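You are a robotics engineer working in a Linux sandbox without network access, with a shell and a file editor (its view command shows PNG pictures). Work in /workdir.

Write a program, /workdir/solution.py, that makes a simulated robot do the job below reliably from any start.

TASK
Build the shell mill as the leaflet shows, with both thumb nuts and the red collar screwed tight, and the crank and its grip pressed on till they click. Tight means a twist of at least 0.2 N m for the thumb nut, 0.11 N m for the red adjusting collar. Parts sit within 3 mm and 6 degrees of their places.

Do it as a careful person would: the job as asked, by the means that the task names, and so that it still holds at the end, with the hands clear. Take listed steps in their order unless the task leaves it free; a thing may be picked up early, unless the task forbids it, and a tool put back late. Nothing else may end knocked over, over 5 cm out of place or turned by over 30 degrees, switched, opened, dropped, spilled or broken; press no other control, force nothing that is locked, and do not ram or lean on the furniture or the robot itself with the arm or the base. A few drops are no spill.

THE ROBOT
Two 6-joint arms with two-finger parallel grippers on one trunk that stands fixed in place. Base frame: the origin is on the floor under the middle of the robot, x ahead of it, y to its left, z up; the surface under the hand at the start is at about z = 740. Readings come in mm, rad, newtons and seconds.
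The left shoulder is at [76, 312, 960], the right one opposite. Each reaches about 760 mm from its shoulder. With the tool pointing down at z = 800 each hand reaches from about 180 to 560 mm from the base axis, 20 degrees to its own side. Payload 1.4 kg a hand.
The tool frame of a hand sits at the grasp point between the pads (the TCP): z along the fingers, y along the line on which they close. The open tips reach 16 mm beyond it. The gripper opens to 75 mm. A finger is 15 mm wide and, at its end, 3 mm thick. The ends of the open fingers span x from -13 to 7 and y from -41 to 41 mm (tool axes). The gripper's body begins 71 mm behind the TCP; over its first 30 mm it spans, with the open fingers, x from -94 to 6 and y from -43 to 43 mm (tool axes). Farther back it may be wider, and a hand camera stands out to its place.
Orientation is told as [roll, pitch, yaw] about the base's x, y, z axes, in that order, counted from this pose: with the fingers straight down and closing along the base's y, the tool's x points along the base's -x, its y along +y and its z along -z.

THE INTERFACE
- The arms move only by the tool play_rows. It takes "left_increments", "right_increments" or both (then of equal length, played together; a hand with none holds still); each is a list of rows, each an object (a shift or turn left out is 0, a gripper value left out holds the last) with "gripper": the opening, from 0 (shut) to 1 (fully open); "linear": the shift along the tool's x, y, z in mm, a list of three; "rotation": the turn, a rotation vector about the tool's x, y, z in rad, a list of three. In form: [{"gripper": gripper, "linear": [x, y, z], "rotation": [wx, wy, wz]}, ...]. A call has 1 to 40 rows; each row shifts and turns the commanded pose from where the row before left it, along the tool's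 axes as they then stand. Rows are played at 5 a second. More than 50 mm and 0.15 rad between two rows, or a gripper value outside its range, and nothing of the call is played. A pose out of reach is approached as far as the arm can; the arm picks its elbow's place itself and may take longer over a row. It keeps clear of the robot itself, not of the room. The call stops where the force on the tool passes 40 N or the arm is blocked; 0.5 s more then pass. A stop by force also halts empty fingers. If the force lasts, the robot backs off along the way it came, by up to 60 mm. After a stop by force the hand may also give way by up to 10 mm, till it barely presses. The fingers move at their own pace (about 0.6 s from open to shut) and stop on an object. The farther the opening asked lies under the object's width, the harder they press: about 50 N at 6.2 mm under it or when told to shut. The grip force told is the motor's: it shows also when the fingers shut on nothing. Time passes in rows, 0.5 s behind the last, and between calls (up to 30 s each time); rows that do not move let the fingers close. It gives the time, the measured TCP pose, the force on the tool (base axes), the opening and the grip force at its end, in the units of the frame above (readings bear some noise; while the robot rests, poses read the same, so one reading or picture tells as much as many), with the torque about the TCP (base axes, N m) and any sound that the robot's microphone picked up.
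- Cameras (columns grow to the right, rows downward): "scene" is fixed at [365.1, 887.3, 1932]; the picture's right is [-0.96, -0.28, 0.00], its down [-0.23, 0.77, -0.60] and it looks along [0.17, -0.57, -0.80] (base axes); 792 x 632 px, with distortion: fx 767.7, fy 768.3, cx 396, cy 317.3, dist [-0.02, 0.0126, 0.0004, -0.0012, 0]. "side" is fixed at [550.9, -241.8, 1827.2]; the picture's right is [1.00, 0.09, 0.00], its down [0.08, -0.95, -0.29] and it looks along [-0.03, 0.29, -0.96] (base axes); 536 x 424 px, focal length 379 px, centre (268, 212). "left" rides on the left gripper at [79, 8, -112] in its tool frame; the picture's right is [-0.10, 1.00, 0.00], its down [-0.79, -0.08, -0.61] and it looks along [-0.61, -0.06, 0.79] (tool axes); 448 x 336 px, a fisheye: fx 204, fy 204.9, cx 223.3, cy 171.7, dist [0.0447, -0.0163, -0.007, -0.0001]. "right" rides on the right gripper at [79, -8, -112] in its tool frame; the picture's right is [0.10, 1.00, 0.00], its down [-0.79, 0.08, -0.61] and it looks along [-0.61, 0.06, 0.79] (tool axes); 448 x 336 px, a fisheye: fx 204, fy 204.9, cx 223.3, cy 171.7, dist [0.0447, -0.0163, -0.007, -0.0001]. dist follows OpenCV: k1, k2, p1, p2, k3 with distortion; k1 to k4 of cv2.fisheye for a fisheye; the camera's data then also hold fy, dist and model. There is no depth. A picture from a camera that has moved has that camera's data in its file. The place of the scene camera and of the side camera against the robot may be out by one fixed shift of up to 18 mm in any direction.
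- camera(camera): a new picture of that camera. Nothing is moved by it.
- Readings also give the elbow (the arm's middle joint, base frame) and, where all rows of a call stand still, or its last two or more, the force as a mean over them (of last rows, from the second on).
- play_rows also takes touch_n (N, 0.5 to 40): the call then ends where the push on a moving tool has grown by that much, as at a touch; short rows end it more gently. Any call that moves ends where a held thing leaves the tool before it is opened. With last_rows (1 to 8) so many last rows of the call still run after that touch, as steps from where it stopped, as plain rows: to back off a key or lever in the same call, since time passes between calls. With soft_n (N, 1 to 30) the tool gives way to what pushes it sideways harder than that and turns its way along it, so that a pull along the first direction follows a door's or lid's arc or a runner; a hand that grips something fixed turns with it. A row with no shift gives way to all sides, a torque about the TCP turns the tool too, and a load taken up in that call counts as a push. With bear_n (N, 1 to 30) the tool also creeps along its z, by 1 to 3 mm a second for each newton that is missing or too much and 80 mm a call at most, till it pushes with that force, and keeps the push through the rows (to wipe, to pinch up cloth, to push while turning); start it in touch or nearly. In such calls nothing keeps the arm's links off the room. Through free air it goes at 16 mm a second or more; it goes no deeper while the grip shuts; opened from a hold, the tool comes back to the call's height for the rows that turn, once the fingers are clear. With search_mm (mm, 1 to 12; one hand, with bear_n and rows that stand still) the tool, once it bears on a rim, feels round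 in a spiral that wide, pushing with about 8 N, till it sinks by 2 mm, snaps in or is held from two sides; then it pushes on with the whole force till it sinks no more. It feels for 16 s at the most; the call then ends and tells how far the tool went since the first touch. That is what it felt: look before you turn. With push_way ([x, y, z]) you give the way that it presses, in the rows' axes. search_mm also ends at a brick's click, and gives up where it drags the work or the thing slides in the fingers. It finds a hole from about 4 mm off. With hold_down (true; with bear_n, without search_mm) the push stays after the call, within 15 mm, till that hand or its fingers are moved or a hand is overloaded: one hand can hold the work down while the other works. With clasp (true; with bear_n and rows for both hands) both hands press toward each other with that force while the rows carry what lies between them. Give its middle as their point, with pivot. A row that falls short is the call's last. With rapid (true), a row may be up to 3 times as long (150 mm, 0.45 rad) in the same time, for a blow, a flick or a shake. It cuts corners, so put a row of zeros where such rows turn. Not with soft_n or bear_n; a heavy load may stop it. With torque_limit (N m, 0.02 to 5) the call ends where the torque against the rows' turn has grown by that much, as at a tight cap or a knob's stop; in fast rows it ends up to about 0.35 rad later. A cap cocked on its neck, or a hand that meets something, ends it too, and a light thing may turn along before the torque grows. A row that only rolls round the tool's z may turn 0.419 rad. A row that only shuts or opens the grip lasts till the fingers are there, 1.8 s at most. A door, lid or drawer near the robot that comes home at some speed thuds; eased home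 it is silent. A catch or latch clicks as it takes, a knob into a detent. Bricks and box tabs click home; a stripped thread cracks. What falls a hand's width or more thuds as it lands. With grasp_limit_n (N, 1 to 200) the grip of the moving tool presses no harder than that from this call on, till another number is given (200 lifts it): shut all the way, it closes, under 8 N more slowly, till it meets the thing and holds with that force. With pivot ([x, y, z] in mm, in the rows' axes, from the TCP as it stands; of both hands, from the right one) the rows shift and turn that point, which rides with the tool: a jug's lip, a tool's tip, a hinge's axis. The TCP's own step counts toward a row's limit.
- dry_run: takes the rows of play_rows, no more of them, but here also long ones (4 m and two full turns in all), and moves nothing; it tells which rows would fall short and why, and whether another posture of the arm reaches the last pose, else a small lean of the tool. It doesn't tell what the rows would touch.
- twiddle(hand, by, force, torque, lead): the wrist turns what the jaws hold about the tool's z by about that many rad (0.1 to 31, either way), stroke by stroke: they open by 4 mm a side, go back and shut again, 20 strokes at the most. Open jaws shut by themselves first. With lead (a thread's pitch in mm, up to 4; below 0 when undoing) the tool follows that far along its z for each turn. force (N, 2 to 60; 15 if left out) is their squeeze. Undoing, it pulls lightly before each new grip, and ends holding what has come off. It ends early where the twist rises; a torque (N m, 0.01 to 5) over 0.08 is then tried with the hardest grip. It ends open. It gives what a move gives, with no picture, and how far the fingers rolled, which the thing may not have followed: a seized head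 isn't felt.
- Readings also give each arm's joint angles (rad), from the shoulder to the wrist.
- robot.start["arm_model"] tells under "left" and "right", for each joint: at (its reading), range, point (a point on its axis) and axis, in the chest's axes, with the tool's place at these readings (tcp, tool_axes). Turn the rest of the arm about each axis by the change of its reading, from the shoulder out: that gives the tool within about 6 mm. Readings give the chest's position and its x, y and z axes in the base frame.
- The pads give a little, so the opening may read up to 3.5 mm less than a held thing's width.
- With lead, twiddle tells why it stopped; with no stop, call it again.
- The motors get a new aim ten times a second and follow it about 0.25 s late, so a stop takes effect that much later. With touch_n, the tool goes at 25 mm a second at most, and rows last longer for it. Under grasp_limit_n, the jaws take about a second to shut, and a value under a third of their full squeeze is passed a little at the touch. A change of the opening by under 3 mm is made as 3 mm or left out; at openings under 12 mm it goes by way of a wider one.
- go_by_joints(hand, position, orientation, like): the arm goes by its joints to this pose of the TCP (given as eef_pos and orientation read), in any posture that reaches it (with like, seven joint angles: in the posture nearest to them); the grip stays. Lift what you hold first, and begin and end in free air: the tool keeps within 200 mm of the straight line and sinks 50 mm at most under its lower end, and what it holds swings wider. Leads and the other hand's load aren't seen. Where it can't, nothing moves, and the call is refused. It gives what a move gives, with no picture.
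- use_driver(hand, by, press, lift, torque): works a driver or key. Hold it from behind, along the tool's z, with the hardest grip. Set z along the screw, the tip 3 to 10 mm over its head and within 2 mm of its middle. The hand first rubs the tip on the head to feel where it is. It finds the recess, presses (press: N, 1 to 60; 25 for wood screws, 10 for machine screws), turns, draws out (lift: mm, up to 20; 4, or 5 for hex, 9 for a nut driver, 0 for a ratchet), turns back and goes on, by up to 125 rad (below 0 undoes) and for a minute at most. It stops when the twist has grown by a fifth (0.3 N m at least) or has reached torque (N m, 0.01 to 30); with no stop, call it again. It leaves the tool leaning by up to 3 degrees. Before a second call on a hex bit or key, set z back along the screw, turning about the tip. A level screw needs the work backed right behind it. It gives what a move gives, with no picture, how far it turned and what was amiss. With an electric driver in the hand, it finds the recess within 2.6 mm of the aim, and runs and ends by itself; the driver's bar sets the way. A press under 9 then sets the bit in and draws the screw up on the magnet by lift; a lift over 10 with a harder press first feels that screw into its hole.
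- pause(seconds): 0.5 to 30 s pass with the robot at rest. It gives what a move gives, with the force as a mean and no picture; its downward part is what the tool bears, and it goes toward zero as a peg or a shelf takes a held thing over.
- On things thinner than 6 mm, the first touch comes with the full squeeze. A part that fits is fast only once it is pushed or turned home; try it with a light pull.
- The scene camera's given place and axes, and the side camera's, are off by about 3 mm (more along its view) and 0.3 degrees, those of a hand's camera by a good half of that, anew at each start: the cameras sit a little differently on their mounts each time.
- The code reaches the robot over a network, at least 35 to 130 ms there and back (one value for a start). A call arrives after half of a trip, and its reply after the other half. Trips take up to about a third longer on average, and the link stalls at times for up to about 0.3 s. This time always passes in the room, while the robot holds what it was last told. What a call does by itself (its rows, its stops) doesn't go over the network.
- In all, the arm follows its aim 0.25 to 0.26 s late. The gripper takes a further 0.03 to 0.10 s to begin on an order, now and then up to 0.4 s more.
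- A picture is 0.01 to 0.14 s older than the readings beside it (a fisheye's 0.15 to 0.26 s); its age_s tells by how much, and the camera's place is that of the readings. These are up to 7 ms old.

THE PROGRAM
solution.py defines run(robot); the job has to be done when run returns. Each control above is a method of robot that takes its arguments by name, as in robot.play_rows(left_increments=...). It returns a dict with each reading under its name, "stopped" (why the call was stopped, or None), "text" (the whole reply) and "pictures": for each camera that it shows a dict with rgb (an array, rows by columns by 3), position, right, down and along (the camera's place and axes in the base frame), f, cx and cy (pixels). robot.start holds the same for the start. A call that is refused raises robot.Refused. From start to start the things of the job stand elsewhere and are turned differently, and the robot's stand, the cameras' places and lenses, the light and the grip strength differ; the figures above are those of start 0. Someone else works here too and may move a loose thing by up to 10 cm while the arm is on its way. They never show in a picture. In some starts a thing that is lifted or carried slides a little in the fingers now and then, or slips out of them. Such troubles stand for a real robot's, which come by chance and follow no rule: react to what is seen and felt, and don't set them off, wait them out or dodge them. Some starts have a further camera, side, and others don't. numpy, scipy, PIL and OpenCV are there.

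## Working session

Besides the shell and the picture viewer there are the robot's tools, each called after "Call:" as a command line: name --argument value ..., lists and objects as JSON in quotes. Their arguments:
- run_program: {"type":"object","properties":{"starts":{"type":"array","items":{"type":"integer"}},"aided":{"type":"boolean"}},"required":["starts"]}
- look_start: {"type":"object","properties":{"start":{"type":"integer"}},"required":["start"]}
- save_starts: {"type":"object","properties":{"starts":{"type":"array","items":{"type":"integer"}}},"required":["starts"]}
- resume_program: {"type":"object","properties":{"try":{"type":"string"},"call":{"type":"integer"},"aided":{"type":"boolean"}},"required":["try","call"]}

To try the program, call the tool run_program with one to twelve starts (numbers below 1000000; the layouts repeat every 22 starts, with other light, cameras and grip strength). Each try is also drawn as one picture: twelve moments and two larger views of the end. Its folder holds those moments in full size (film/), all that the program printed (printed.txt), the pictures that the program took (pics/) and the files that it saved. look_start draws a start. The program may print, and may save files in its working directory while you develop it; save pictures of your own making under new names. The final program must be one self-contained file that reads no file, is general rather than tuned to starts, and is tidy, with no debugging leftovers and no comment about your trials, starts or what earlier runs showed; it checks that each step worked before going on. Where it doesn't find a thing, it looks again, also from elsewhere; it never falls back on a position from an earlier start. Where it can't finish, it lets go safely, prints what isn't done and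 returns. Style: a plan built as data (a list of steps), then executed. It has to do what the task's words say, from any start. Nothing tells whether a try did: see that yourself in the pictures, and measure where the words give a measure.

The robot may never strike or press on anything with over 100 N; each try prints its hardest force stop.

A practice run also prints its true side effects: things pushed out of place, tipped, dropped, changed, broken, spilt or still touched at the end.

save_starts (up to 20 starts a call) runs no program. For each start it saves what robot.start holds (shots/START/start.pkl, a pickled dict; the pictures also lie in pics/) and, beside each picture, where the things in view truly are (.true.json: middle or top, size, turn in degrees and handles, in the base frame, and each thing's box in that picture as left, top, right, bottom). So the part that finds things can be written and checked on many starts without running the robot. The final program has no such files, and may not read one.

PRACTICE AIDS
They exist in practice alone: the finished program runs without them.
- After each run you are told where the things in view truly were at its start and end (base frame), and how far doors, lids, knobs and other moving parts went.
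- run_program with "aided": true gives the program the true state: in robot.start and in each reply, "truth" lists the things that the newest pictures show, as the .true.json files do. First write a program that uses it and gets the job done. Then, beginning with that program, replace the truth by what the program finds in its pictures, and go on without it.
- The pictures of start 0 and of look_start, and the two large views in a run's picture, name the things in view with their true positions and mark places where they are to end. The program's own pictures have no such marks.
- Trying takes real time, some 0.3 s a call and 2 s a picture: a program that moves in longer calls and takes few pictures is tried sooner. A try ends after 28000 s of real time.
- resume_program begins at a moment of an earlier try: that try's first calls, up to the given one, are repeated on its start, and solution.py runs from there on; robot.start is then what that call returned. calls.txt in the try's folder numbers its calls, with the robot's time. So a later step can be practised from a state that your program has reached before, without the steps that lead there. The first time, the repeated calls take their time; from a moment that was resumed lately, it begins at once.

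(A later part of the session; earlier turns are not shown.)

```bash
cd /workdir && ls && wc -l src/*.py && cat src/head.py src/kin.py src/geo.py
```

```text
dev.py
dv.py
exp1.py
exp2.py
exp3.py
f0.py
f1.py
f2.py
f3.py
f4.py
f4.sh
f5.py
f6.py
f7.py
go.sh
lg.sh
mk.sh
mont.py
off.py
old
pics
runs
sh.py
shots
solution.py
src
start0
t1.py
t2.py
t3.py
tr.py
v
   140 src/arm.py
   209 src/belief.py
   114 src/cam.py
   221 src/find.py
   162 src/geo.py
    15 src/head.py
   289 src/job.py
   120 src/kin.py
   138 src/parts.py
   302 src/plan.py
   239 src/sight.py
  1949 total
"""Builds the shell mill of the leaflet with two soft arms and their hand cameras."""
import itertools
import math
import time
from dataclasses import dataclass, field
from functools import cache, cached_property

import cv2
import numpy as np
from scipy.linalg import block_diag
from scipy.optimize import linear_sum_assignment
from scipy.spatial import ConvexHull, KDTree
from scipy.spatial.distance import cdist
from scipy.spatial.transform import Rotation


# ---------------------------------------------------------------- poses and arm kinematics

UP = np.array([0.0, 0.0, 1.0])
DEGREE = math.pi / 180
DOWN_POSE = np.diag([-1.0, 1.0, -1.0])
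SIDE = {"left": 1.0, "right": -1.0}
SHOULDER = {hand: np.array([60.0, 300.0 * side, 960.0]) for hand, side in SIDE.items()}
UPPER, FORE, FORE_ANGLE = 264.0, math.hypot(245.0, 60.0), math.atan2(60.0, 245.0)
WRIST, HAND, CRANKED = 74.0, 166.3, 44.0
JOINT_LOW = np.array([-2.583, -1.536, 0.035, -1.536, 0.035, -2.059])
JOINT_HIGH = np.array([3.019, 2.059, 3.054, 1.536, 3.107, 2.059])


def norm(v):
    return np.linalg.norm(v, axis=-1)


def dot(a, b):
    return (a * b).sum(-1)


def unit(v):
    return np.asarray(v, float) / np.maximum(norm(v), 1e-12)[..., None]


def turn(vector):
    return Rotation.from_rotvec(np.array(vector, float)).as_matrix()


def turn_vector(matrix):
    return Rotation.from_matrix(matrix[..., :3, :3]).as_rotvec()


def yawed(angle):
    return turn(np.multiply.outer(angle, UP))


def pose(rotation=np.eye(3), position=(0.0, 0.0, 0.0)):
    out = np.zeros(np.broadcast_shapes(np.shape(rotation)[:-2], np.shape(position)[:-1]) + (4, 4))
    out[..., :3, :3], out[..., :3, 3], out[..., 3, 3] = rotation, position, 1.0
    return out


def shifted(place, shift):
    return pose(place[..., :3, :3], place[..., :3, 3] + shift)


def turned(place, vector, about):
    """The pose turned by a rotation vector round a point."""
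    rotation = turn(vector)
    return pose(rotation, about - rotation @ about) @ place


def inverse(place):
    back = np.swapaxes(place[..., :3, :3], -1, -2)
    return pose(back, -(back @ place[..., :3, 3:])[..., 0])


def apply(place, points):
    """Points carried by a pose; with several poses, one set of points for each."""
    origin = place[:3, 3] if place.ndim == 2 else place[..., None, :3, 3]
    return np.asarray(points, float) @ np.swapaxes(place[..., :3, :3], -1, -2) + origin


def between(start, end, count):
    """Evenly spaced poses after start, up to and with end."""
    share = np.arange(1, count + 1)[:, None] / count
    rotations = start[:3, :3] @ turn(share * turn_vector(inverse(start) @ end))
    return pose(rotations, start[:3, 3] + share * (end[:3, 3] - start[:3, 3]))


def attitude(heading, pitch):
    """Tool axes with level jaws, the fingers leaning by pitch from straight down toward heading."""
    return yawed(heading) @ turn(np.multiply.outer(pitch, [0.0, -1.0, 0.0])) @ DOWN_POSE


def swung(first, second, angle):
    """Two square axes turned in their own plane."""
    c, s = np.cos(angle)[..., None], np.sin(angle)[..., None]
    return c * first + s * second, c * second - s * first


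def joints_for(hand, tool):
    """The six joint angles for tool poses; NaN where a pose lies beyond the arm's length."""
    side, x, z = SIDE[hand], tool[..., :3, 0], tool[..., :3, 2]
    wrist = tool[..., :3, 3] - CRANKED * x - HAND * z - SHOULDER[hand]
    azimuth = np.arctan2(wrist[..., 1], wrist[..., 0])
    out, across = swung(*np.eye(3)[:2], azimuth)
    dip = np.arctan2(-z[..., 2], dot(z, out))
    r, h = dot(wrist, out) - 20.0 - WRIST * np.cos(dip), wrist[..., 2] + WRIST * np.sin(dip)
    c = (r * r + h * h - UPPER ** 2 - FORE ** 2) / (2 * UPPER * FORE)
    bend = np.arccos(np.where(abs(c) < 1, c, np.nan))
    shoulder = np.arctan2(r, h) - np.arctan2(FORE * np.sin(bend), UPPER + FORE * c)
    swing = np.arcsin(np.clip(dot(z, across), -1, 1))
    normal = swung(out, -UP, dip)[1]
    roll = np.arctan2(dot(np.cross(normal, x), z), dot(normal, x))
    return np.stack([-side * azimuth, shoulder, bend + FORE_ANGLE, dip - shoulder - bend - FORE_ANGLE + math.pi / 2,
                     math.pi / 2 + side * swing, -side * roll], -1)


def frames_for(hand, joints):
    """A point on each joint's axis, the axes, and the tool's pose."""
    side, q = SIDE[hand], np.moveaxis(joints, -1, 0)
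    out, across = swung(*np.eye(3)[:2], -side * q[0])
    points = [SHOULDER[hand] + 0.0 * out, SHOULDER[hand] + 20.0 * out]
    over, ahead = UP, out
    for angle, length, rise in ((q[1], 0.0, UPPER), (q[2] - math.pi / 2, 245.0, 60.0), (q[3], WRIST, 0.0)):
        over, ahead = swung(over, ahead, angle)
        points.append(points[-1] + length * ahead + rise * over)
    ahead, sideways = swung(ahead, across, side * (q[4] - math.pi / 2))
    sideways, back = swung(sideways, over, -side * q[5])
    axes = [0.0 * out - side * UP, across, across, across, side * over, -side * ahead]
    tool = pose(np.stack([-back, sideways, ahead], -1), points[-1] + HAND * ahead - CRANKED * back)
    return np.stack(points + points[-1:], -2), np.stack(axes, -2), tool


def tool_for(hand, joints):
    return frames_for(hand, joints)[2]


# ---------------------------------------------------------------- solids


def spaced(start, end, step):
    """Points evenly spread along a line, half a step in from its ends."""
    start, end = np.asarray(start, float), np.asarray(end, float)
    count = max(1, int(norm(end - start) / step + 0.513))
    return start + (end - start) * ((np.arange(count) + 0.5) / count)[:, None]


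def circle(radius, step):
    """Unit spokes of a circle in the plane z = 0, about a step apart at this radius."""
    count = max(8, int(2 * math.pi * radius / step))
    angle = 2 * math.pi * np.arange(count) / count
    return np.column_stack([np.cos(angle), np.sin(angle), np.zeros(count)])


class Lathe:
    """A solid of revolution; its outline of (radius, height) runs counter-clockwise."""

    def __init__(self, paint, outline, at=(0.0, 0.0, 0.0), rotation=np.eye(3)):
        self.paint, self.frame = paint, pose(rotation, at)
        self.start = np.array(outline, float)
        self.run = np.roll(self.start, -1, 0) - self.start

    def distance(self, points):
        local = apply(inverse(self.frame), points)
        gap = np.stack([np.hypot(local[:, 0], local[:, 1]), local[:, 2]], -1)[:, None] - self.start
        along = np.clip((gap * self.run).sum(-1) / (self.run ** 2).sum(-1), 0, 1)
        nearest = norm(gap - along[..., None] * self.run).min(1)
        rise = np.where(self.run[:, 1] == 0, 1e-9, self.run[:, 1])
        crossed = ((gap[..., 1] < 0) != (gap[..., 1] < rise)) & (gap[..., 0] < gap[..., 1] / rise * self.run[:, 0])
        return np.where(crossed.sum(1) % 2 == 1, -nearest, nearest)

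    def creases(self, step):
        for (r, z), before, after in zip(self.start, np.roll(self.run, 1, 0), self.run):
            if r > 0:
                spokes = circle(r, step)
                faces = [(spokes * unit(run)[1] - UP * unit(run)[0]) @ self.frame[:3, :3].T for run in (before, after)]
                yield apply(self.frame, spokes * r + UP * z), np.cross(UP, spokes) @ self.frame[:3, :3].T, *faces

    def skin(self, step):
        rings = np.vstack([np.linspace(a, a + run, math.ceil(norm(run) / step), endpoint=False)
                           for a, run in zip(self.start, self.run)])
        return np.vstack([apply(self.frame, circle(r, step) * r + UP * z) for r, z in rings if r > 0])


class Hull:
    """A convex solid given by its corners."""

    def __init__(self, paint, corners):
        self.paint, self.corners = paint, np.array(corners, float)
        planes = ConvexHull(self.corners).equations
        self.planes = planes[np.unique(planes.round(5), axis=0, return_index=True)[1]]

    def distance(self, points):
        return (points @ self.planes[:, :3].T + self.planes[:, 3]).max(-1)

    def creases(self, step):
        touch = abs(self.corners @ self.planes[:, :3].T + self.planes[:, 3]) < 1e-5
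        for i, j in zip(*np.triu_indices(len(self.corners), 1)):
            faces = self.planes[touch[i] & touch[j], :3]
            if len(faces) == 2:
                points = spaced(self.corners[i], self.corners[j], step)
                yield points, *(np.tile(v, (len(points), 1)) for v in (unit(self.corners[j] - self.corners[i]), *faces))

    def skin(self, step):
        points = [self.corners] + [crease[0] for crease in self.creases(step)]
        for plane in self.planes:
            basis = np.linalg.svd(plane[None, :3])[2][1:]
            flat = self.corners @ basis.T
            lines = [np.arange(low + step, high, 1.6 * step) for low, high in zip(flat.min(0), flat.max(0))]
            grid = np.array(list(itertools.product(*lines))).reshape(-1, 2) @ basis - plane[:3] * plane[3]
            points.append(grid[self.distance(grid) < 1e-6])
        return np.vstack(points)


def block(paint, xs, ys, zs, yaw=0.0):
    return Hull(paint, np.array([(x, y, z) for x in xs for y in ys for z in zs], float) @ yawed(yaw).T)


class Shape:
    """A rigid thing made of lathes and hulls."""

    def __init__(self, solids, step=1.5):
        self.solids, self.step = solids, step
        self.skin = np.vstack([solid.skin(3.4 * step) for solid in solids])
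        self.middle = (self.skin.min(0) + self.skin.max(0)) / 2
        self.radius = norm(self.skin - self.middle).max()
        self.hulls = [(i, s) for i, s in enumerate(solids) if isinstance(s, Hull)]
        self.bands = np.array([[*s.frame[:3, 3], *s.frame[:3, 2], *a, *run, i] for i, s in enumerate(solids)
                               if isinstance(s, Lathe) for a, run in zip(s.start, s.run)
                               if a[0] > 0 or run[0] > 0]).reshape(-1, 11)
        points, ways, first, second = (np.vstack(c) for c in zip(*(c for s in solids for c in s.creases(step))))
        aside = unit(np.cross(ways, first + second))
        out = np.cross(aside, ways)
        bare = np.min([self.distance(points + 0.1 * out + sign * 0.3 * aside) for sign in (-1, 1)], 0) > 0
        self.creases = points[bare], ways[bare], first[bare], second[bare]

    def distance(self, points):
        return np.min([solid.distance(points) for solid in self.solids], 0)

    def cast(self, eye, rays):
        """How far unit rays from the eye go till they meet the shape, and which solid they meet."""
        depth, solid = np.full(len(rays), np.inf), np.zeros(len(rays), int)
        to_middle = self.middle - eye
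        near = np.flatnonzero(to_middle @ to_middle - np.maximum(rays @ to_middle, 0) ** 2 < self.radius ** 2)
        if not len(near):
            return depth, solid
        rays, hits, owners = rays[near], [], []
        with np.errstate(all="ignore"):
            if len(self.bands):
                gap, axis = eye - self.bands[:, :3], self.bands[:, 3:6]
                r0, z0, dr, dz, owner = self.bands[:, 6:].T
                height, climb = (gap * axis).sum(1), rays @ axis.T
                qa, qb, qc = 1 - climb ** 2, rays @ gap.T - height * climb, (gap ** 2).sum(1) - height ** 2
                u, v = r0 * dz + dr * (height - z0), dr * climb
                a, b, c = dz * dz * qa - v * v, dz * dz * qb - u * v, dz * dz * qc - u * u
                root = np.where(dz == 0, 0.0, np.sqrt(b * b - a * c))
                t = (-b - np.sign(dz) * root) / a
                r, z = np.sqrt((qa * t + 2 * qb) * t + qc) - r0, height + t * climb - z0
                along = (r * dr + z * dz) / (dr * dr + dz * dz)
                hits.append(np.where((t > 0) & (along >= 0) & (along <= 1) & (abs(r * dz - z * dr) < 0.05), t, np.inf))
                owners += list(owner)
            for index, hull in self.hulls:
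                slope = hull.planes[:, :3] @ rays.T
                t = -(hull.planes[:, :3] @ eye + hull.planes[:, 3])[:, None] / slope
                enter, leave = np.where(slope < 0, t, 0.0).max(0), np.where(slope >= 0, t, np.inf).min(0)
                hits.append(np.where((enter < leave) & (enter > 0), enter, np.inf)[:, None])
                owners.append(index)
        hits = np.hstack(hits)
        depth[near], solid[near] = hits.min(1), np.array(owners, int)[hits.argmin(1)]
        return depth, solid

    def edges(self, eye, spacing):
        """Points and directions of the creases and outlines that the eye sees."""
        points, ways, first, second = self.creases
        front = [((eye - points) * face).sum(1) > 0 for face in (first, second)]
        shown = (front[0] != front[1]) | (front[0] & ((first * second).sum(1) < 0.6))
        points, ways = [points[shown]], [ways[shown]]
        origin, axis, (r0, z0, dr, dz) = self.bands[:, :3], self.bands[:, 3:6], self.bands[:, 6:10].T
        height = ((eye - origin) * axis).sum(1)
        toward = eye - origin - height[:, None] * axis
        away = norm(toward) + 1e-9
        cosine = (r0 * dz + dr * (height - z0)) / (dz * away + 1e-12)
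        counts = np.where(abs(cosine) < 1, np.hypot(dr, dz) / self.step + 0.513, 0).astype(int)
        band = np.repeat(np.arange(len(counts)), counts)
        along = ((np.arange(len(band)) - (np.cumsum(counts) - counts)[band] + 0.5) / counts[band])[:, None]
        toward, axis, cosine = (toward / away[:, None])[band], axis[band], cosine[band, None]
        for sign in (-1, 1):
            spoke = toward * cosine + sign * np.cross(axis, toward) * np.sqrt(1 - cosine ** 2)
            run = spoke * dr[band, None] + axis * dz[band, None]
            points.append(origin[band] + spoke * r0[band, None] + axis * z0[band, None] + along * run)
            ways.append(unit(run))
        points, ways = np.vstack(points), np.vstack(ways)
        pick = np.arange(0, len(points) - 0.5, max(1.0, spacing / self.step)).astype(int)
        points, ways = points[pick], ways[pick]
        reach = norm(points - eye)
        seen = self.cast(eye, (points - eye) / reach[:, None])[0] > reach - 0.4
        return points[seen], ways[seen]
```

```bash
cd /workdir && cat src/parts.py src/cam.py
```

```text
# ---------------------------------------------------------------- the kit
# A part's frame has its origin in the middle of its underside and its long axis along y.
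# The mill's frame lies on the board's top, under the spindle's socket.

BOARD = np.array([[-235.0, -441.0], [85.0, 441.0]])
PLATE = np.array([[-89.0, -90.0], [65.0, 90.0]])
BOARD_THICKNESS, PLATE_THICKNESS = 9.0, 7.0
STUD_Y, STUD_TOP = 58.0, 188.0
LEAFLET_LEAN = 0.42
CUP = (-73.0, -74.0)
HOLDERS = {"spindle": (25.0, 145.0, 0.0), "brush": (-15.0, 370.0, 0.0)}


def tube(paint, inner, outer, bottom, top, at=(0.0, 0.0, 0.0)):
    return Lathe(paint, [(inner, bottom), (outer, bottom), (outer, top), (inner, top)], at)


def ears(paint, root, bottom, top):
    """Two arms with the lugs that go over the studs."""
    return [solid for s in (-1, 1) for solid in (block(paint, (-8, 8), (s * root, s * 52), (bottom, top)),
                                                 tube(paint, 4.5, 10.5, bottom, top, (0, s * STUD_Y, 0)))]


@dataclass
class Bite:
    """Where the jaws may take a part: a point between them, the width there, and the headings that fit."""
    point: tuple
    width: float
    headings: tuple = tuple(range(0, 360, 10))
    cost: float = 0.0
    depth: float = 5.5

    def tools(self, heading, pitch):
        """Tool poses in the part's frame, with the finger tips a depth beyond the point."""
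        anchor = np.stack([3.2 * abs(np.sin(2 * pitch)), 0 * pitch, 0 * pitch + 16 - self.depth], -1)
        return pose(attitude(heading, pitch), self.point) @ pose(position=-anchor)


@dataclass(eq=False)
class Kind:
    """A kind of part: its solids, how often it repeats in a turn (0 if round), its mass in kg and its bites."""
    solids: list
    repeats: int
    mass: float = 0.0
    bites: list = field(default_factory=list)
    step: float = 1.5

    @cached_property
    def shape(self):
        return Shape(self.solids, self.step)

    @cached_property
    def likenesses(self):
        """The turns that leave the part as it is."""
        count = self.repeats or 36
        return pose(yawed(2 * math.pi * np.arange(count) / count))

    @cached_property
    def rests(self):
        """The attitudes in which the part lies still on a level top, the upright one first."""
        planes, centre = ConvexHull(self.shape.skin).equations, self.shape.skin.mean(0)
        depths = planes[:, :3] @ centre + planes[:, 3]
        feet = centre - depths[:, None] * planes[:, :3]
        steady = (feet @ planes[:, :3].T + planes[:, 3]).max(1) < 1e-3
        downs = [-UP]
        for down in planes[steady, :3][np.argsort(-depths[steady])]:
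            if (self.likenesses[:, :3, :3] @ down @ np.transpose(downs)).max() < 0.8:
                downs.append(down)
        return [turn([0, math.acos(np.clip(-z, -1, 1)), 0]) @ yawed(-math.atan2(y + 0.0, x + 0.0) * (self.repeats > 0))
                for x, y, z in downs]


MILL = Kind([
    block("grey", *PLATE.T, (0, PLATE_THICKNESS)), block("brown", (-54, 54), (-74, 74), (56, 68)),
    *[block("brown", (-49.5, 50), (s * 44, s * 62), (7, 56)) for s in (-1, 1)],
    *[Lathe("steel", [(0, 68), (4, 68), (4, STUD_TOP - 4), (2, STUD_TOP), (0, STUD_TOP)], (0, s * STUD_Y, 0))
      for s in (-1, 1)],
    tube("grey", 6.5, 11, 7, 29, (*CUP, 0)), tube("dark", 0, 24, 68, 68.2), tube("grey", 8, 12, 68, 68.4),
    tube("brown", 4.5, 12, 0, 16, HOLDERS["spindle"]), tube("brown", 6.5, 14.5, 0, 20, HOLDERS["brush"])], 1)
PLANK = Kind([block("board", *BOARD.T, (-BOARD_THICKNESS, 0))], 1, step=12.0)

KINDS = {
    "drawer": Kind([
        block("wood", (-39, -31), (-50, 50), (0, 45)), block("wood", (-31, 59), (-42, 42), (0, 4)),
        *[block("wood", (-31, 59), (s * 37, s * 42), (0, 38)) for s in (-1, 1)],
        block("wood", (54, 59), (-42, 42), (0, 38)),
        Lathe("brass", [(0, 0), (4, 0), (4, 12), (11, 12), (11, 18), (8, 20), (0, 20)], (-39, 0, 24),
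              turn([0, -math.pi / 2, 0]))], 1, 0.09,
        [Bite((-54, 0, 24), 22, (0,), depth=10), *[Bite((5, s * 39.5, 27), 5, (0, 180), 1.0) for s in (-1, 1)],
         *[Bite((-35, s * 26, 35), 8, (90, 270), 2.0) for s in (-1, 1)], Bite((56.5, 0, 26), 5, (90, 270), 2.0)]),
    "foot": Kind([Lathe("brass", [(0, 0), (6.3, 0), (7.5, 1.5), (7.5, 10), (11, 10), (11, 20), (6, 20), (4.3, 18),
                                  (4.3, 3), (0, 3)])], 0, 0.04, [Bite((0, 0, 16.3), 22)]),
    "spindle": Kind([Lathe("steel", [(0, 0), (2.5, 0), (4, 2), (4, 17), (8, 17), (8, 20), (4, 20), (4, 143), (2, 146),
                                     (0, 146)])], 0, 0.06, [Bite((0, 0, 82), 8, depth=12), Bite((0, 0, 72), 8, cost=2.0, depth=3.5)]),
    "sweeper": Kind([tube("orange", 4.3, 9, 0, 12),
                     *[block("orange", (-1.4, 1.4), (s * 8, s * 22), (0, 8)) for s in (-1, 1)]], 2, 0.005,
                    [Bite((0, 0, 8.7), 18), Bite((0, 0, 8.5), 44, (0, 180), 1.0)]),
    "cone": Kind([Lathe("steel", [(4.3, 0), (18, 0), (18, 7), (11, 24), (4.3, 24)])], 0, 0.12,
                 [Bite((0, 0, 8.3), 36)]),
    "worm": Kind([Lathe("grey", [(4.3, 0), (9.3, 0), (11.4, 3), (11.4, 21), (9.3, 22), (9.3, 25), (4.3, 25)])],
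                 0, 0.03, [Bite((0, 0, 11), 23)]),
    "housing": Kind([tube("green", 25, 30, 0, 32), *ears("green", 27, 0, 12)], 2, 0.15, [Bite((0, 0, 21), 60)]),
    "ring": Kind([Lathe("steel", [(20, 0), (24.5, 0), (24.5, 8), (29, 8), (29, 26), (20, 26), (16, 22)])], 0, 0.2,
                 [Bite((0, 0, 17.5), 58)]),
    "hopper": Kind([Lathe("green", [(18, 0), (24, 0), (24.2, 3), (41, 31), (41, 40), (38, 40), (38, 32), (18, 3)]),
                    *ears("green", 39, 29, 40)], 2, 0.12,
                   [*[Bite((0, s * STUD_Y, 32), 21) for s in (-1, 1)],
                    *[Bite((0, s * 53.2, 39.5), 30.5, (0, 180), 1.5) for s in (-1, 1)]]),
    "guard": Kind([tube("yellow", 4.4, 8, 0, 14), tube("yellow", 25, 28, 0, 3),
                   *[block("yellow", (-1.2, 1.2), (7, 26), (0, 3), k * math.pi / 3) for k in range(6)]], 6, 0.01,
                  [Bite((0, 0, 11.5), 16)]),
    "bridge": Kind([Lathe("grey", [(8, 0), (12.5, 0), (12.5, 10), (12, 10), (12, 20), (8, 20)]),
                    *ears("grey", 9, 0, 10)], 2, 0.1, [Bite((0, 0, 18.5), 24)]),
    "top": Kind([Lathe("white", [(4.3, 0), (7.5, 0), (7.5, 14), (12, 14), (12, 23), (4.3, 23)])], 0, 0.01,
                [Bite((0, 0, 19.7), 24)]),
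    "nut": Kind([Lathe("brass", [(4.3, 0), (8.5, 0), (8.5, 4), (13.8, 4), (13.8, 14), (4.3, 14)])], 0, 0.04,
                [Bite((0, 0, 9.5), 27.6)]),
    "collar": Kind([Lathe("red", [(12.5, 0), (19, 0), (19, 22), (4.7, 22), (4.7, 19), (12.5, 19)])], 0, 0.02,
                   [Bite((0, 0, 12), 38)]),
    "crank": Kind([Lathe("grey", [(4.2, 0), (11, 0), (11, 16), (9.5, 18), (0, 18), (0, 12), (4.2, 12)]),
                   block("grey", (-7, 7), (-82, -9), (0.4, 5.5)),
                   Lathe("steel", [(0, 5.5), (4, 5.5), (4, 20), (2.5, 22), (0, 22)], (0, -73.5, 0))], 1, 0.07,
                  [Bite((0, 0, 13.8), 22)]),
    "grip": Kind([Lathe("wood", [(4.2, 0), (10, 0), (10.5, 15), (13.7, 22), (13.7, 28), (8, 34), (0, 34), (0, 17),
                                 (4.2, 17)])], 0, 0.01, [Bite((0, 0, 23), 27.4)]),
    "brush": Kind([tube("blue", 0, 6, 0, 58), Lathe("steel", [(0, 58), (6.4, 58), (6.4, 70), (9, 90), (0, 90)])],
                  0, 0.02, [Bite((0, 0, 40), 12, depth=10), Bite((0, 0, 35), 12, cost=2.0, depth=4)]),
}

# The hand, in the tool's frame; a finger's inner face lies in y = 0.
FINGER_SECTIONS = [[(x, y, z) for x in (back, 7) for y in (inner, outer)] for z, back, inner, outer in (
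    (16, -7, 0, 1.2), (-12, -26, 0.3, 6), (-42, -55, 2, 18.5), (-58, -94, 0, 24), (-71, -94, 0, 24))]
FINGER = Kind([Hull("dark", a + b) for a, b in zip(FINGER_SECTIONS, FINGER_SECTIONS[1:])], 1)
FINGER_RIM = np.vstack([*np.linspace(FINGER_SECTIONS[0], FINGER_SECTIONS[1], 5), *FINGER_SECTIONS[2:]])
PALM = Kind([block("dark", (-94, 7), (-50, 50), (-100, -55)), tube("dark", 0, 32, -200, -100, (-CRANKED, 0, 0))],
            1, step=8.0)


# ---------------------------------------------------------------- pictures

BLURS = (5.0, 2.5, 1.2)


class View:
    """A picture with its lens and the pose of its camera (x right, y down, z along)."""

    def __init__(self, name, picture):
        self.name = name
        self.rgb = np.ascontiguousarray(picture["rgb"])
        axes = np.column_stack([picture["right"], picture["down"], picture["along"]])
        self.told = pose(Rotation.from_matrix(axes).as_matrix(), picture["position"])
        self.pose, self.hands, self.sights = self.told.copy(), [], {}
        self.focal = np.array([picture["f"], picture.get("fy", picture["f"])], float)
        self.centre = np.array([picture["cx"], picture["cy"]], float)
        self.fisheye = picture.get("model") == "fisheye"
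        self.dist = np.array(picture.get("dist", np.zeros(5)), float)

    def pixels(self, points):
        """Where points given in the camera's axes fall in the picture."""
        k, xy, z = self.dist, points[..., :2], points[..., 2]
        if self.fisheye:
            r = np.maximum(np.hypot(xy[..., 0], xy[..., 1]), 1e-9)
            t = np.arctan2(r, z)
            s = np.minimum(t * t, 1.9)
            flat = xy * (t * (1 + s * (k[0] + s * (k[1] + s * (k[2] + s * k[3])))) / r)[..., None]
        else:
            x, y = xy[..., 0] / np.maximum(z, 1.0), xy[..., 1] / np.maximum(z, 1.0)
            s = np.minimum(x * x + y * y, 1.5)
            gain = 1 + s * (k[0] + s * (k[1] + s * k[4]))
            flat = np.stack([x * gain + 2 * k[2] * x * y + k[3] * (s + 2 * x * x),
                             y * gain + 2 * k[3] * x * y + k[2] * (s + 2 * y * y)], -1)
        return flat * self.focal + self.centre

    def rays(self, pixels):
        """Unit directions, in the camera's axes, of the rays through pixels."""
        k, flat = self.dist, (np.asarray(pixels, float) - self.centre) / self.focal
        if self.fisheye:
            bent = np.maximum(np.hypot(flat[..., 0], flat[..., 1]), 1e-9)
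            t = bent
            for _ in range(5):
                s = np.minimum(t * t, 1.9)
                t = bent / (1 + s * (k[0] + s * (k[1] + s * (k[2] + s * k[3]))))
            return np.concatenate([flat * (np.sin(t) / bent)[..., None], np.cos(t)[..., None]], -1)
        ray = np.concatenate([flat, np.ones_like(flat[..., :1])], -1)
        for _ in range(4):
            ray[..., :2] += flat - (self.pixels(ray) - self.centre) / self.focal
        return unit(ray)

    def project(self, points):
        return self.pixels(apply(inverse(self.pose), points))

    def slopes(self, points):
        """The pixels of base-frame points and their change with each coordinate (n x 2 x 3)."""
        uv = self.project(points[:, None] + np.vstack([np.zeros(3), 0.01 * np.eye(3)]))
        return uv[:, 0], (uv[:, 1:] - uv[:, :1]).transpose(0, 2, 1) / 0.01

    def shows(self, uv, margin=3.0):
        inside = np.all((uv > margin) & (uv < np.array(self.rgb.shape[1::-1]) - 1 - margin), -1)
        return inside & (norm(uv - self.centre) < 221 - margin) if self.fisheye else inside

    @cached_property
    def gradient(self):
        smooth = cv2.GaussianBlur(self.rgb.astype(np.float32), (0, 0), 0.6)
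        smooth *= 150.0 / np.percentile(smooth[::4, ::4].mean(-1), 80)
        return [cv2.Scharr(smooth, cv2.CV_32F, 1 - k, k, scale=1 / 32) for k in (0, 1)]

    @property
    def edges(self):
        """The direction and the strength of the colour's change at each pixel."""
        gx, gy = self.gradient
        xx, yy, xy = (np.einsum("ijk,ijk->ij", a, b) for a, b in ((gx, gx), (gy, gy), (gx, gy)))
        return 0.5 * np.arctan2(2 * xy, xx - yy), np.sqrt(xx + yy)

    @cached_property
    def edge_maps(self):
        """For each blur and each of eight directions: how near a matching edge is, less the local clutter."""
        angle, strength = self.edges
        thin = cv2.Canny((10 * strength * np.cos(angle)).astype(np.int16),
                         (10 * strength * np.sin(angle)).astype(np.int16), 60, 110, L2gradient=True) > 0
        weight = thin * np.minimum(strength / 22.0, 1.0)
        maps = {blur: [] for blur in BLURS}
        for k in range(8):
            layer = (weight * np.clip(3.2 * np.cos(2 * angle - k * math.pi / 4) - 1.7, 0, 1)).astype(np.float32)
            for blur in BLURS:
                near = np.minimum(cv2.GaussianBlur(layer, (0, 0), blur) * (2.5 * blur), 1.0)
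                maps[blur].append(near - 0.7 * cv2.blur(near, (int(4 * blur) * 2 + 9,) * 2))
        return {blur: (np.array(layers) * 125).astype(np.int8) for blur, layers in maps.items()}

    def edge_score(self, uv, normals, blur):
        """How well picture edges back each of these edge points, for any number of placings."""
        maps = self.edge_maps[blur]
        _, rows, columns = maps.shape
        layer = np.rint(np.arctan2(normals[..., 1], normals[..., 0]) * 8 / math.pi).astype(np.int32) % 8
        u = np.clip(uv[..., 0] + 0.5, 0, columns - 1).astype(np.int32)
        v = np.clip(uv[..., 1] + 0.5, 0, rows - 1).astype(np.int32)
        return maps.ravel()[(layer * rows + v) * columns + u] / np.float32(125)

    def edge_marks(self, uv, normals, reach):
        """Offsets and weights of the picture's edges that cross each point's normal."""
        steps = np.arange(-reach, reach + 0.1, 0.5)
        line = (uv[:, None] + steps[:, None] * normals[:, None]).astype(np.float32)
        gx, gy = (cv2.remap(g, line[..., 0], line[..., 1], cv2.INTER_CUBIC) for g in self.gradient)
        nx, ny = normals[:, 0, None, None], normals[:, 1, None, None]
        across, along = np.linalg.norm(gx * nx + gy * ny, axis=-1), np.linalg.norm(gy * nx - gx * ny, axis=-1)
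        before, here, after = across[:, :-2], across[:, 1:-1], across[:, 2:]
        peak = (here > before) & (here >= after) & (here > 1.8 * along[:, 1:-1])
        offsets = steps[1:-1] + 0.25 * (after - before) / np.maximum(2 * here - before - after, 1e-6)
        order = np.argsort(-here * peak, axis=1)[:, :4]
        weights = peak * np.clip((here - 5.0) / 15.0, 0, 1)
        return np.take_along_axis(offsets * peak, order, 1), np.take_along_axis(weights, order, 1)
```

```bash
cd /workdir && cat src/belief.py src/arm.py
```

```text
# ---------------------------------------------------------------- what is believed, and how surely

class Belief:
    """One Kalman filter over the errors of the arms, the cameras and the parts."""

    def __init__(self):
        self.cov, self.members = np.zeros((0, 0)), []

    def enrol(self, member, doubt):
        self.members.append(member)
        self.cov = block_diag(self.cov, np.diag(np.square(doubt)))
        return slice(len(self.cov) - len(doubt), len(self.cov))

    def widen(self, slot, columns):
        """Columns over one member's errors, as columns over all errors."""
        out = np.zeros((len(columns), len(self.cov)))
        out[:, slot] = columns
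        return out

    def nudge(self, change):
        for member in self.members:
            if change[member.slot].any():
                member.nudge(change[member.slot])

    def loosen(self, slot, doubt, keep=1.0):
        """Keeps a share of some errors and adds new ones: spreads, or a matrix with one column for each cause."""
        doubt = np.diag(doubt) if np.ndim(doubt) == 1 else doubt
        self.cov[slot] *= keep
        self.cov[:, slot] *= keep
        self.cov[slot, slot] += doubt @ doubt.T

    def recast(self, slot, link):
        """Replaces some errors by a linear mix of all errors."""
        self.cov[slot] = link @ self.cov
        self.cov[:, slot] = self.cov @ link.T

    def fuse(self, link, weight, pull):
        """Takes in a measurement of link @ errors, given in information form."""
        shared = self.cov @ link.T
        gain = shared @ np.linalg.inv(np.eye(len(link)) + weight @ link @ shared)
        self.cov -= gain @ weight @ shared.T
        self.cov = (self.cov + self.cov.T) / 2
        self.nudge(gain @ pull)

    def measure(self, link, misses, doubt):
        weight = np.diag(1 / np.square(doubt))
        self.fuse(link, weight, weight @ misses)


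def spin(axes, origin, point):
    """Columns of (turn, shift of the point) for turns round axes through an origin."""
    return np.hstack([axes, np.cross(axes, point - origin)]).T


def slide(axes):
    return np.hstack([np.zeros_like(axes), axes]).T


def spreads(tilt=0.0, yaw=0.0, level=0.0, height=0.0):
    """Doubts in degrees and millimetres, as spreads of a turn and a shift."""
    return np.array([tilt * DEGREE, tilt * DEGREE, yaw * DEGREE, level, level, height])


class Body:
    """A rigid thing; its pose is kept in the frame of the hand that holds it, or else in the base frame."""

    def __init__(self, belief, name, kind, place=None):
        self.belief, self.name, self.kind = belief, name, kind
        self.shape = kind.shape if kind else None
        self.pivot = self.shape.middle if kind else np.zeros(3)
        self.local, self.holder, self.fitted, self.score = place, None, False, 1.0
        self.slot = belief.enrol(self, np.zeros(6))

    @property
    def known(self):
        return self.local is not None

    @property
    def pose(self):
        return self.holder.tool @ self.local if self.holder else self.local

    @property
    def middle(self):
        return apply(self.pose, self.pivot)

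    def nudge(self, change):
        if self.known:
            self.local = shifted(turned(self.local, change[:3], apply(self.local, self.pivot)), change[3:])

    def motion(self, point):
        """How the body's turn and the place of a point on it follow from the errors."""
        axes = self.holder.tool[:3, :3].T if self.holder else np.eye(3)
        own = self.belief.widen(self.slot, np.hstack([spin(axes, self.middle, point), slide(axes)]))
        return own + self.holder.motion(point) if self.holder else own

    def doubt(self, keep=1.0, **doubts):
        """Adds doubt about the pose of a body at rest, which tilts about its origin."""
        causes = np.hstack([spin(np.eye(3), self.pose[:3, 3], self.middle), slide(np.eye(3))]) if self.known else np.eye(6)
        self.belief.loosen(self.slot, causes * spreads(**doubts), keep)

    def put(self, place, **doubts):
        """Forgets what was believed and starts from this pose in the base frame (None: not known)."""
        self.local, self.holder = place, None
        self.doubt(keep=0.0, **doubts)

    def hand_to(self, holder):
        """From now on the body rides with this arm, or with None stays where it is."""
        place, link = self.pose, self.motion(self.middle)
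        if holder:
            back = holder.tool[:3, :3].T
            place, link = inverse(holder.tool) @ place, block_diag(back, back) @ (link - holder.motion(self.middle))
        self.belief.recast(self.slot, link)
        self.local, self.holder = place, holder


# How an arm differs from its readings: each error's expected values and spreads (rad, mm, rad per N m).
ARM_ERRORS = {
    "offset": ([0] * 6, [0.015, 0.012, 0.008, 0.065, 0.02, 0.025]),
    "gain": ([0] * 6, [0.004] * 6),
    "sag": ([0, 6e-4, 3e-4, 6e-3, 7e-3, 0], [0, 6e-4, 6e-4, 6e-3, 6e-3, 6e-3]),
    "lash": ([0.0027, 0, 0, 0, 0, 0], [0.001, 0, 0, 5e-4, 0.001, 0.001]),
    "play": ([0] * 6, [0.0012, 0.001, 0.001, 0.002, 0.002, 0.002]),
    "stand": ([0, 0, 0], [22.0, 16.0, 8.0]),
    "lean": ([0, -0.013], [0.005, 0.006]),
    "tip": ([1.8, 0, -1.8], [1.5] * 3),
    "lens turn": ([0] * 3, [0.004] * 3),
    "lens shift": ([0] * 3, [1.8] * 3),
}
MID_JOINTS = np.array([0.4, 0.5, 1.7, 0.4, 1.57, 0.0])
LINK_MASSES = np.array([0.0, 1.3, 1.0, 0.45, 0.4, 0.7])


def gravity_torques(hand, joints, load):
    """What the links' weight and a load (kg) at the TCP put on each joint, in N m."""
    points, axes, tool = frames_for(hand, joints)
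    hand_points = apply(tool, [[-CRANKED, 0, -150], [-CRANKED, 0, -80], [0, 0, 5]])
    centres = np.concatenate([(points[..., :4, :] + points[..., 1:5, :]) / 2, hand_points], -2)
    borne = np.triu(np.tile(np.append(LINK_MASSES, load), (6, 1)))
    moments = borne @ centres - borne.sum(1)[:, None] * points
    return dot(np.cross(moments, -9.81e-3 * UP), axes)


class ArmModel:
    """Turns an arm's readings into the true pose of its hand and camera."""

    def __init__(self, belief, name, reading, mount):
        self.belief, self.name, self.mount = belief, name, mount
        self.values, doubt = (np.concatenate(column).astype(float) for column in zip(*ARM_ERRORS.values()))
        ends = np.cumsum([len(values) for values, _ in ARM_ERRORS.values()])
        self.error = dict(zip(ARM_ERRORS, np.split(self.values, ends)))
        self.slot = belief.enrol(self, doubt)
        play_end = self.slot.start + ends[list(ARM_ERRORS).index("play")]
        self.play_slot = slice(play_end - 6, play_end)
        self.motors, self.slack, self.held = joints_for(name, reading), np.zeros(6), None
        self.refresh()

    @property
    def load(self):
        return self.held.kind.mass if self.held else 0.0

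    def factors(self, motors, slack):
        """What the first five errors are multiplied by, joint by joint."""
        return np.broadcast_arrays(1.0, motors - MID_JOINTS, gravity_torques(self.name, motors, self.load), slack, 1.0)

    def bend(self, motors, slack):
        """How far the links stand from where the motors are read."""
        return sum(factor * values for factor, values in zip(self.factors(motors, slack), self.error.values()))

    def refresh(self):
        self.base = shifted(turned(pose(), [*self.error["lean"], 0], SHOULDER[self.name]), self.error["stand"])
        self.joints = self.motors + self.bend(self.motors, self.slack)
        self.points, self.axes, self.tool = self.frames(self.joints)
        self.camera = self.tool @ self.mount @ pose(turn(self.error["lens turn"]), self.error["lens shift"])

    def frames(self, joints):
        points, axes, tool = frames_for(self.name, joints)
        return apply(self.base, points), axes @ self.base[:3, :3].T, self.base @ tool @ pose(position=self.error["tip"])

    def joints_at(self, tool):
        return joints_for(self.name, inverse(self.base) @ tool @ pose(position=-self.error["tip"]))

    def nudge(self, change):
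        self.values += change
        self.refresh()

    def motion(self, point, lens=False):
        """How the hand's turn and the place of a point on it (or on its camera) follow from the errors."""
        joints, eye = spin(self.axes, self.points, point), self.camera[:3, :3].T * lens
        columns = [joints * factor for factor in self.factors(self.motors, self.slack)]
        columns += [slide(np.eye(3)), spin(np.eye(3)[:2], SHOULDER[self.name], point), slide(self.tool[:3, :3].T),
                    spin(eye, self.camera[:3, 3], point), slide(eye)]
        return self.belief.widen(self.slot, np.hstack(columns))

    def slack_along(self, path):
        """Which side of its backlash each link lies on, as the motors go through these angles."""
        slack = [self.slack]
        for step in np.diff(np.vstack([self.motors, path]), axis=0):
            slack.append(np.clip(slack[-1] - step / 0.003, -1, 1))
        return np.array(slack[1:])

    def moved(self, path):
        """Takes note that the motors went through these angles."""
        keep = math.exp(-norm(np.diff(np.vstack([self.motors, path]), axis=0)).sum() / 0.6)
        self.motors, self.slack = path[-1], self.slack_along(path)[-1]
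        self.error["play"] *= keep
        self.belief.loosen(self.play_slot, np.array(ARM_ERRORS["play"][1]) * math.sqrt(1 - keep ** 2), keep)
        self.refresh()


# ---------------------------------------------------------------- driving an arm

FULL_GAP = 75.0
STIFFNESS = np.array([80.0, 80.0, 80.0, 10.0, 10.0, 10.0])
# How far a joint stays behind its aim: expected values and spreads (rad, rad per N m, kg).
LAGS = {
    "friction": ([0.003, 0.005, 0.005, 0.008, 0.008, 0.006], [0.0015, 0.003, 0.003, 0.004, 0.004, 0.003]),
    "loaded friction": ([0, 0.0013, 0.0013, 0.005, 0.005, 0], [0, 0.0004, 0.0004, 0.002, 0.002, 0]),
    "droop": ([0] * 6, [0.001, 0.002, 0.002, 0.004, 0.003, 0.003]),
    "loaded droop": ([0] * 6, 0.04 / STIFFNESS),
    "load": ([0], [0]),
}


class Setback(Exception):
    """A step went otherwise than planned."""


def read_pose(reply, hand):
    return pose(Rotation.from_euler("xyz", reply[hand + "_orientation"]).as_matrix() @ DOWN_POSE,
                reply[hand + "_eef_pos"])


class Lag:
    """Learns how far each soft joint stays behind its aim."""

    def __init__(self):
        self.values, doubt = (np.concatenate(column).astype(float) for column in zip(*LAGS.values()))
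        self.belief = Belief()
        self.slot = self.belief.enrol(self, doubt)

    def nudge(self, change):
        self.values += change

    @staticmethod
    def terms(hand, joints, ways):
        """What the values are multiplied by, for each row and joint."""
        torques = gravity_torques(hand, joints, 0.0)
        own = [factor[..., None] * np.eye(6) for factor in (ways, ways * abs(torques), np.ones_like(ways), torques)]
        return np.concatenate([*own, ((torques - gravity_torques(hand, joints, 1.0)) / STIFFNESS)[..., None]], -1)

    def learn(self, terms, short, doubt, distance):
        self.belief.loosen(slice(12, 18), np.array(LAGS["droop"][1]) * 0.3 * math.sqrt(min(distance, 1.0)))
        self.belief.measure(terms, np.clip(short, -0.02, 0.02), doubt)

    def take_load(self, mass):
        self.values[-1] = mass
        self.belief.loosen(slice(24, 25), np.array([0.3 * mass]), keep=0.0)


class Arm(ArmModel):
    """Moves the true hand by aiming each soft joint past its friction and its load."""

    def __init__(self, robot, belief, name):
        self.robot, self.reply, self.aim = robot, robot.start, read_pose(robot.start, name)
        self.lens = View(name, robot.start["pictures"][name])
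        super().__init__(belief, name, self.aim, inverse(self.aim) @ self.lens.told)
        self.home = joints_for(name, pose(attitude(0.25 * SIDE[name], 0.35), (310, 430 * SIDE[name], 1020)))
        self.fingers = [Body(belief, "finger", FINGER) for _ in range(2)]
        self.lag = Lag()
        self.note_gap()

    def note_gap(self):
        self.gap = self.reply[self.name + "_finger_gap"]
        for finger, side in zip(self.fingers, (-1, 1)):
            finger.holder, finger.local = self, pose(np.diag([1, side, 1]), [0, side * self.gap / 2, 0])

    def hand_at(self, tool):
        """The shapes of the hand, each with its pose."""
        return [(finger.shape, tool @ finger.local) for finger in self.fingers] + [(PALM.shape, tool)]

    def rows_through(self, aims):
        rows = []
        for aim in aims:
            step = inverse(self.aim) @ aim
            for goal in between(self.aim, aim, 1 + int(max(norm(step[:3, 3]) / 49, norm(turn_vector(step)) / 0.148))):
                step = inverse(self.aim) @ goal
                linear, rotation = step[:3, 3].round(1), turn_vector(step).round(4)
                self.aim = self.aim @ pose(turn(rotation), linear)
                rows.append({"linear": linear.tolist(), "rotation": rotation.tolist()})
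        return rows

    def play(self, rows, path=(), **options):
        """Plays rows and takes in the readings; tells whether they all ran."""
        for first in range(0, len(rows), 40):
            self.reply = self.robot.play_rows(**{self.name + "_increments": rows[first:first + 40]}, **options)
            if self.reply["stopped"]:
                self.aim, path = read_pose(self.reply, self.name), ()
                break
        self.note_gap()
        self.moved(np.vstack([*path, self.motors_at(read_pose(self.reply, self.name))]))
        return not self.reply["stopped"]

    def motors_at(self, reading):
        coarse = np.delete(self.reply[self.name + "_joint angles"], 2)
        fine = joints_for(self.name, reading)
        return fine if np.all(abs(fine - coarse) < 0.2) else coarse

    def follow(self, joints, push=None, twist=(0.0, 0.0, 0.0), free=True):
        """Goes through joint angles, one a row; free tells that nothing touches.

        push (N) and twist (N m) are what the hand is to exert at the end, or in each row."""
        before = joints[-2] if len(joints) > 1 else self.joints
        if abs(joints[-1] - before).max() > 0.025:
            joints = np.vstack([joints[:-1], before + np.outer([0.6, 0.9, 1.0], joints[-1] - before)])
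        slack = self.slack_along(joints - self.joints + self.motors)
        motors = joints - self.bend(joints - self.error["offset"], slack)
        runs = [np.zeros(6)]
        for step in np.diff(np.vstack([self.motors, motors]), axis=0):
            runs.append(np.where(runs[-1] * step < 0, np.clip(runs[-1], -0.002, 0.002), runs[-1]) + step)
        terms = Lag.terms(self.name, joints, np.clip(np.array(runs[1:]) / 0.002, -1, 1))
        points, axes, tool = self.frames(joints[-1])
        aims, levers, start = motors + terms @ self.lag.values, spin(axes, points, tool[:3, 3]), self.motors
        if push is not None:
            ramp = np.arange(1, len(joints) + 1)[:, None] / len(joints) if np.ndim(push) == 1 else 1.0
            aims += ramp * (twist @ levers[:3] + push @ levers[3:] / 1000) / STIFFNESS
        ran = self.play(self.rows_through(tool_for(self.name, aims)), motors[:-1])
        if ran and free and push is None:
            tremor = 0.0006 + 0.4 * norm(np.linalg.pinv(levers)[:, 3:])
            TRACE.append((self.name, self.held and self.held.name, terms[-1], aims[-1] - self.motors, motors[-1] - self.motors, runs[-1], tremor, levers, len(joints), motors[-1] - np.vstack([start, motors])[-2]))  #DEV
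            self.lag.learn(terms[-1], motors[-1] - self.motors, tremor + 0.02 * (abs(runs[-1]) < 2 * tremor), norm(start - self.motors))
        return ran

    def hold(self, body):
        self.held = body
        self.lag.take_load(self.load)

    def glide(self, goal, pace=8.0, **options):
        """Moves the hand along a straight line, pace millimetres a row."""
        step = inverse(self.tool) @ goal
        count = 1 + int(max(norm(step[:3, 3]), 150 * norm(turn_vector(step))) / pace)
        joints = self.joints_at(between(self.tool, goal, count))
        if np.isnan(joints).any():
            raise Setback(f"the {self.name} hand can't reach that far")
        return self.follow(joints, **options)

    def set_gap(self, gap, **options):
        return self.play([{"gripper": float(np.clip(gap / FULL_GAP, 0, 1))}], **options)
```

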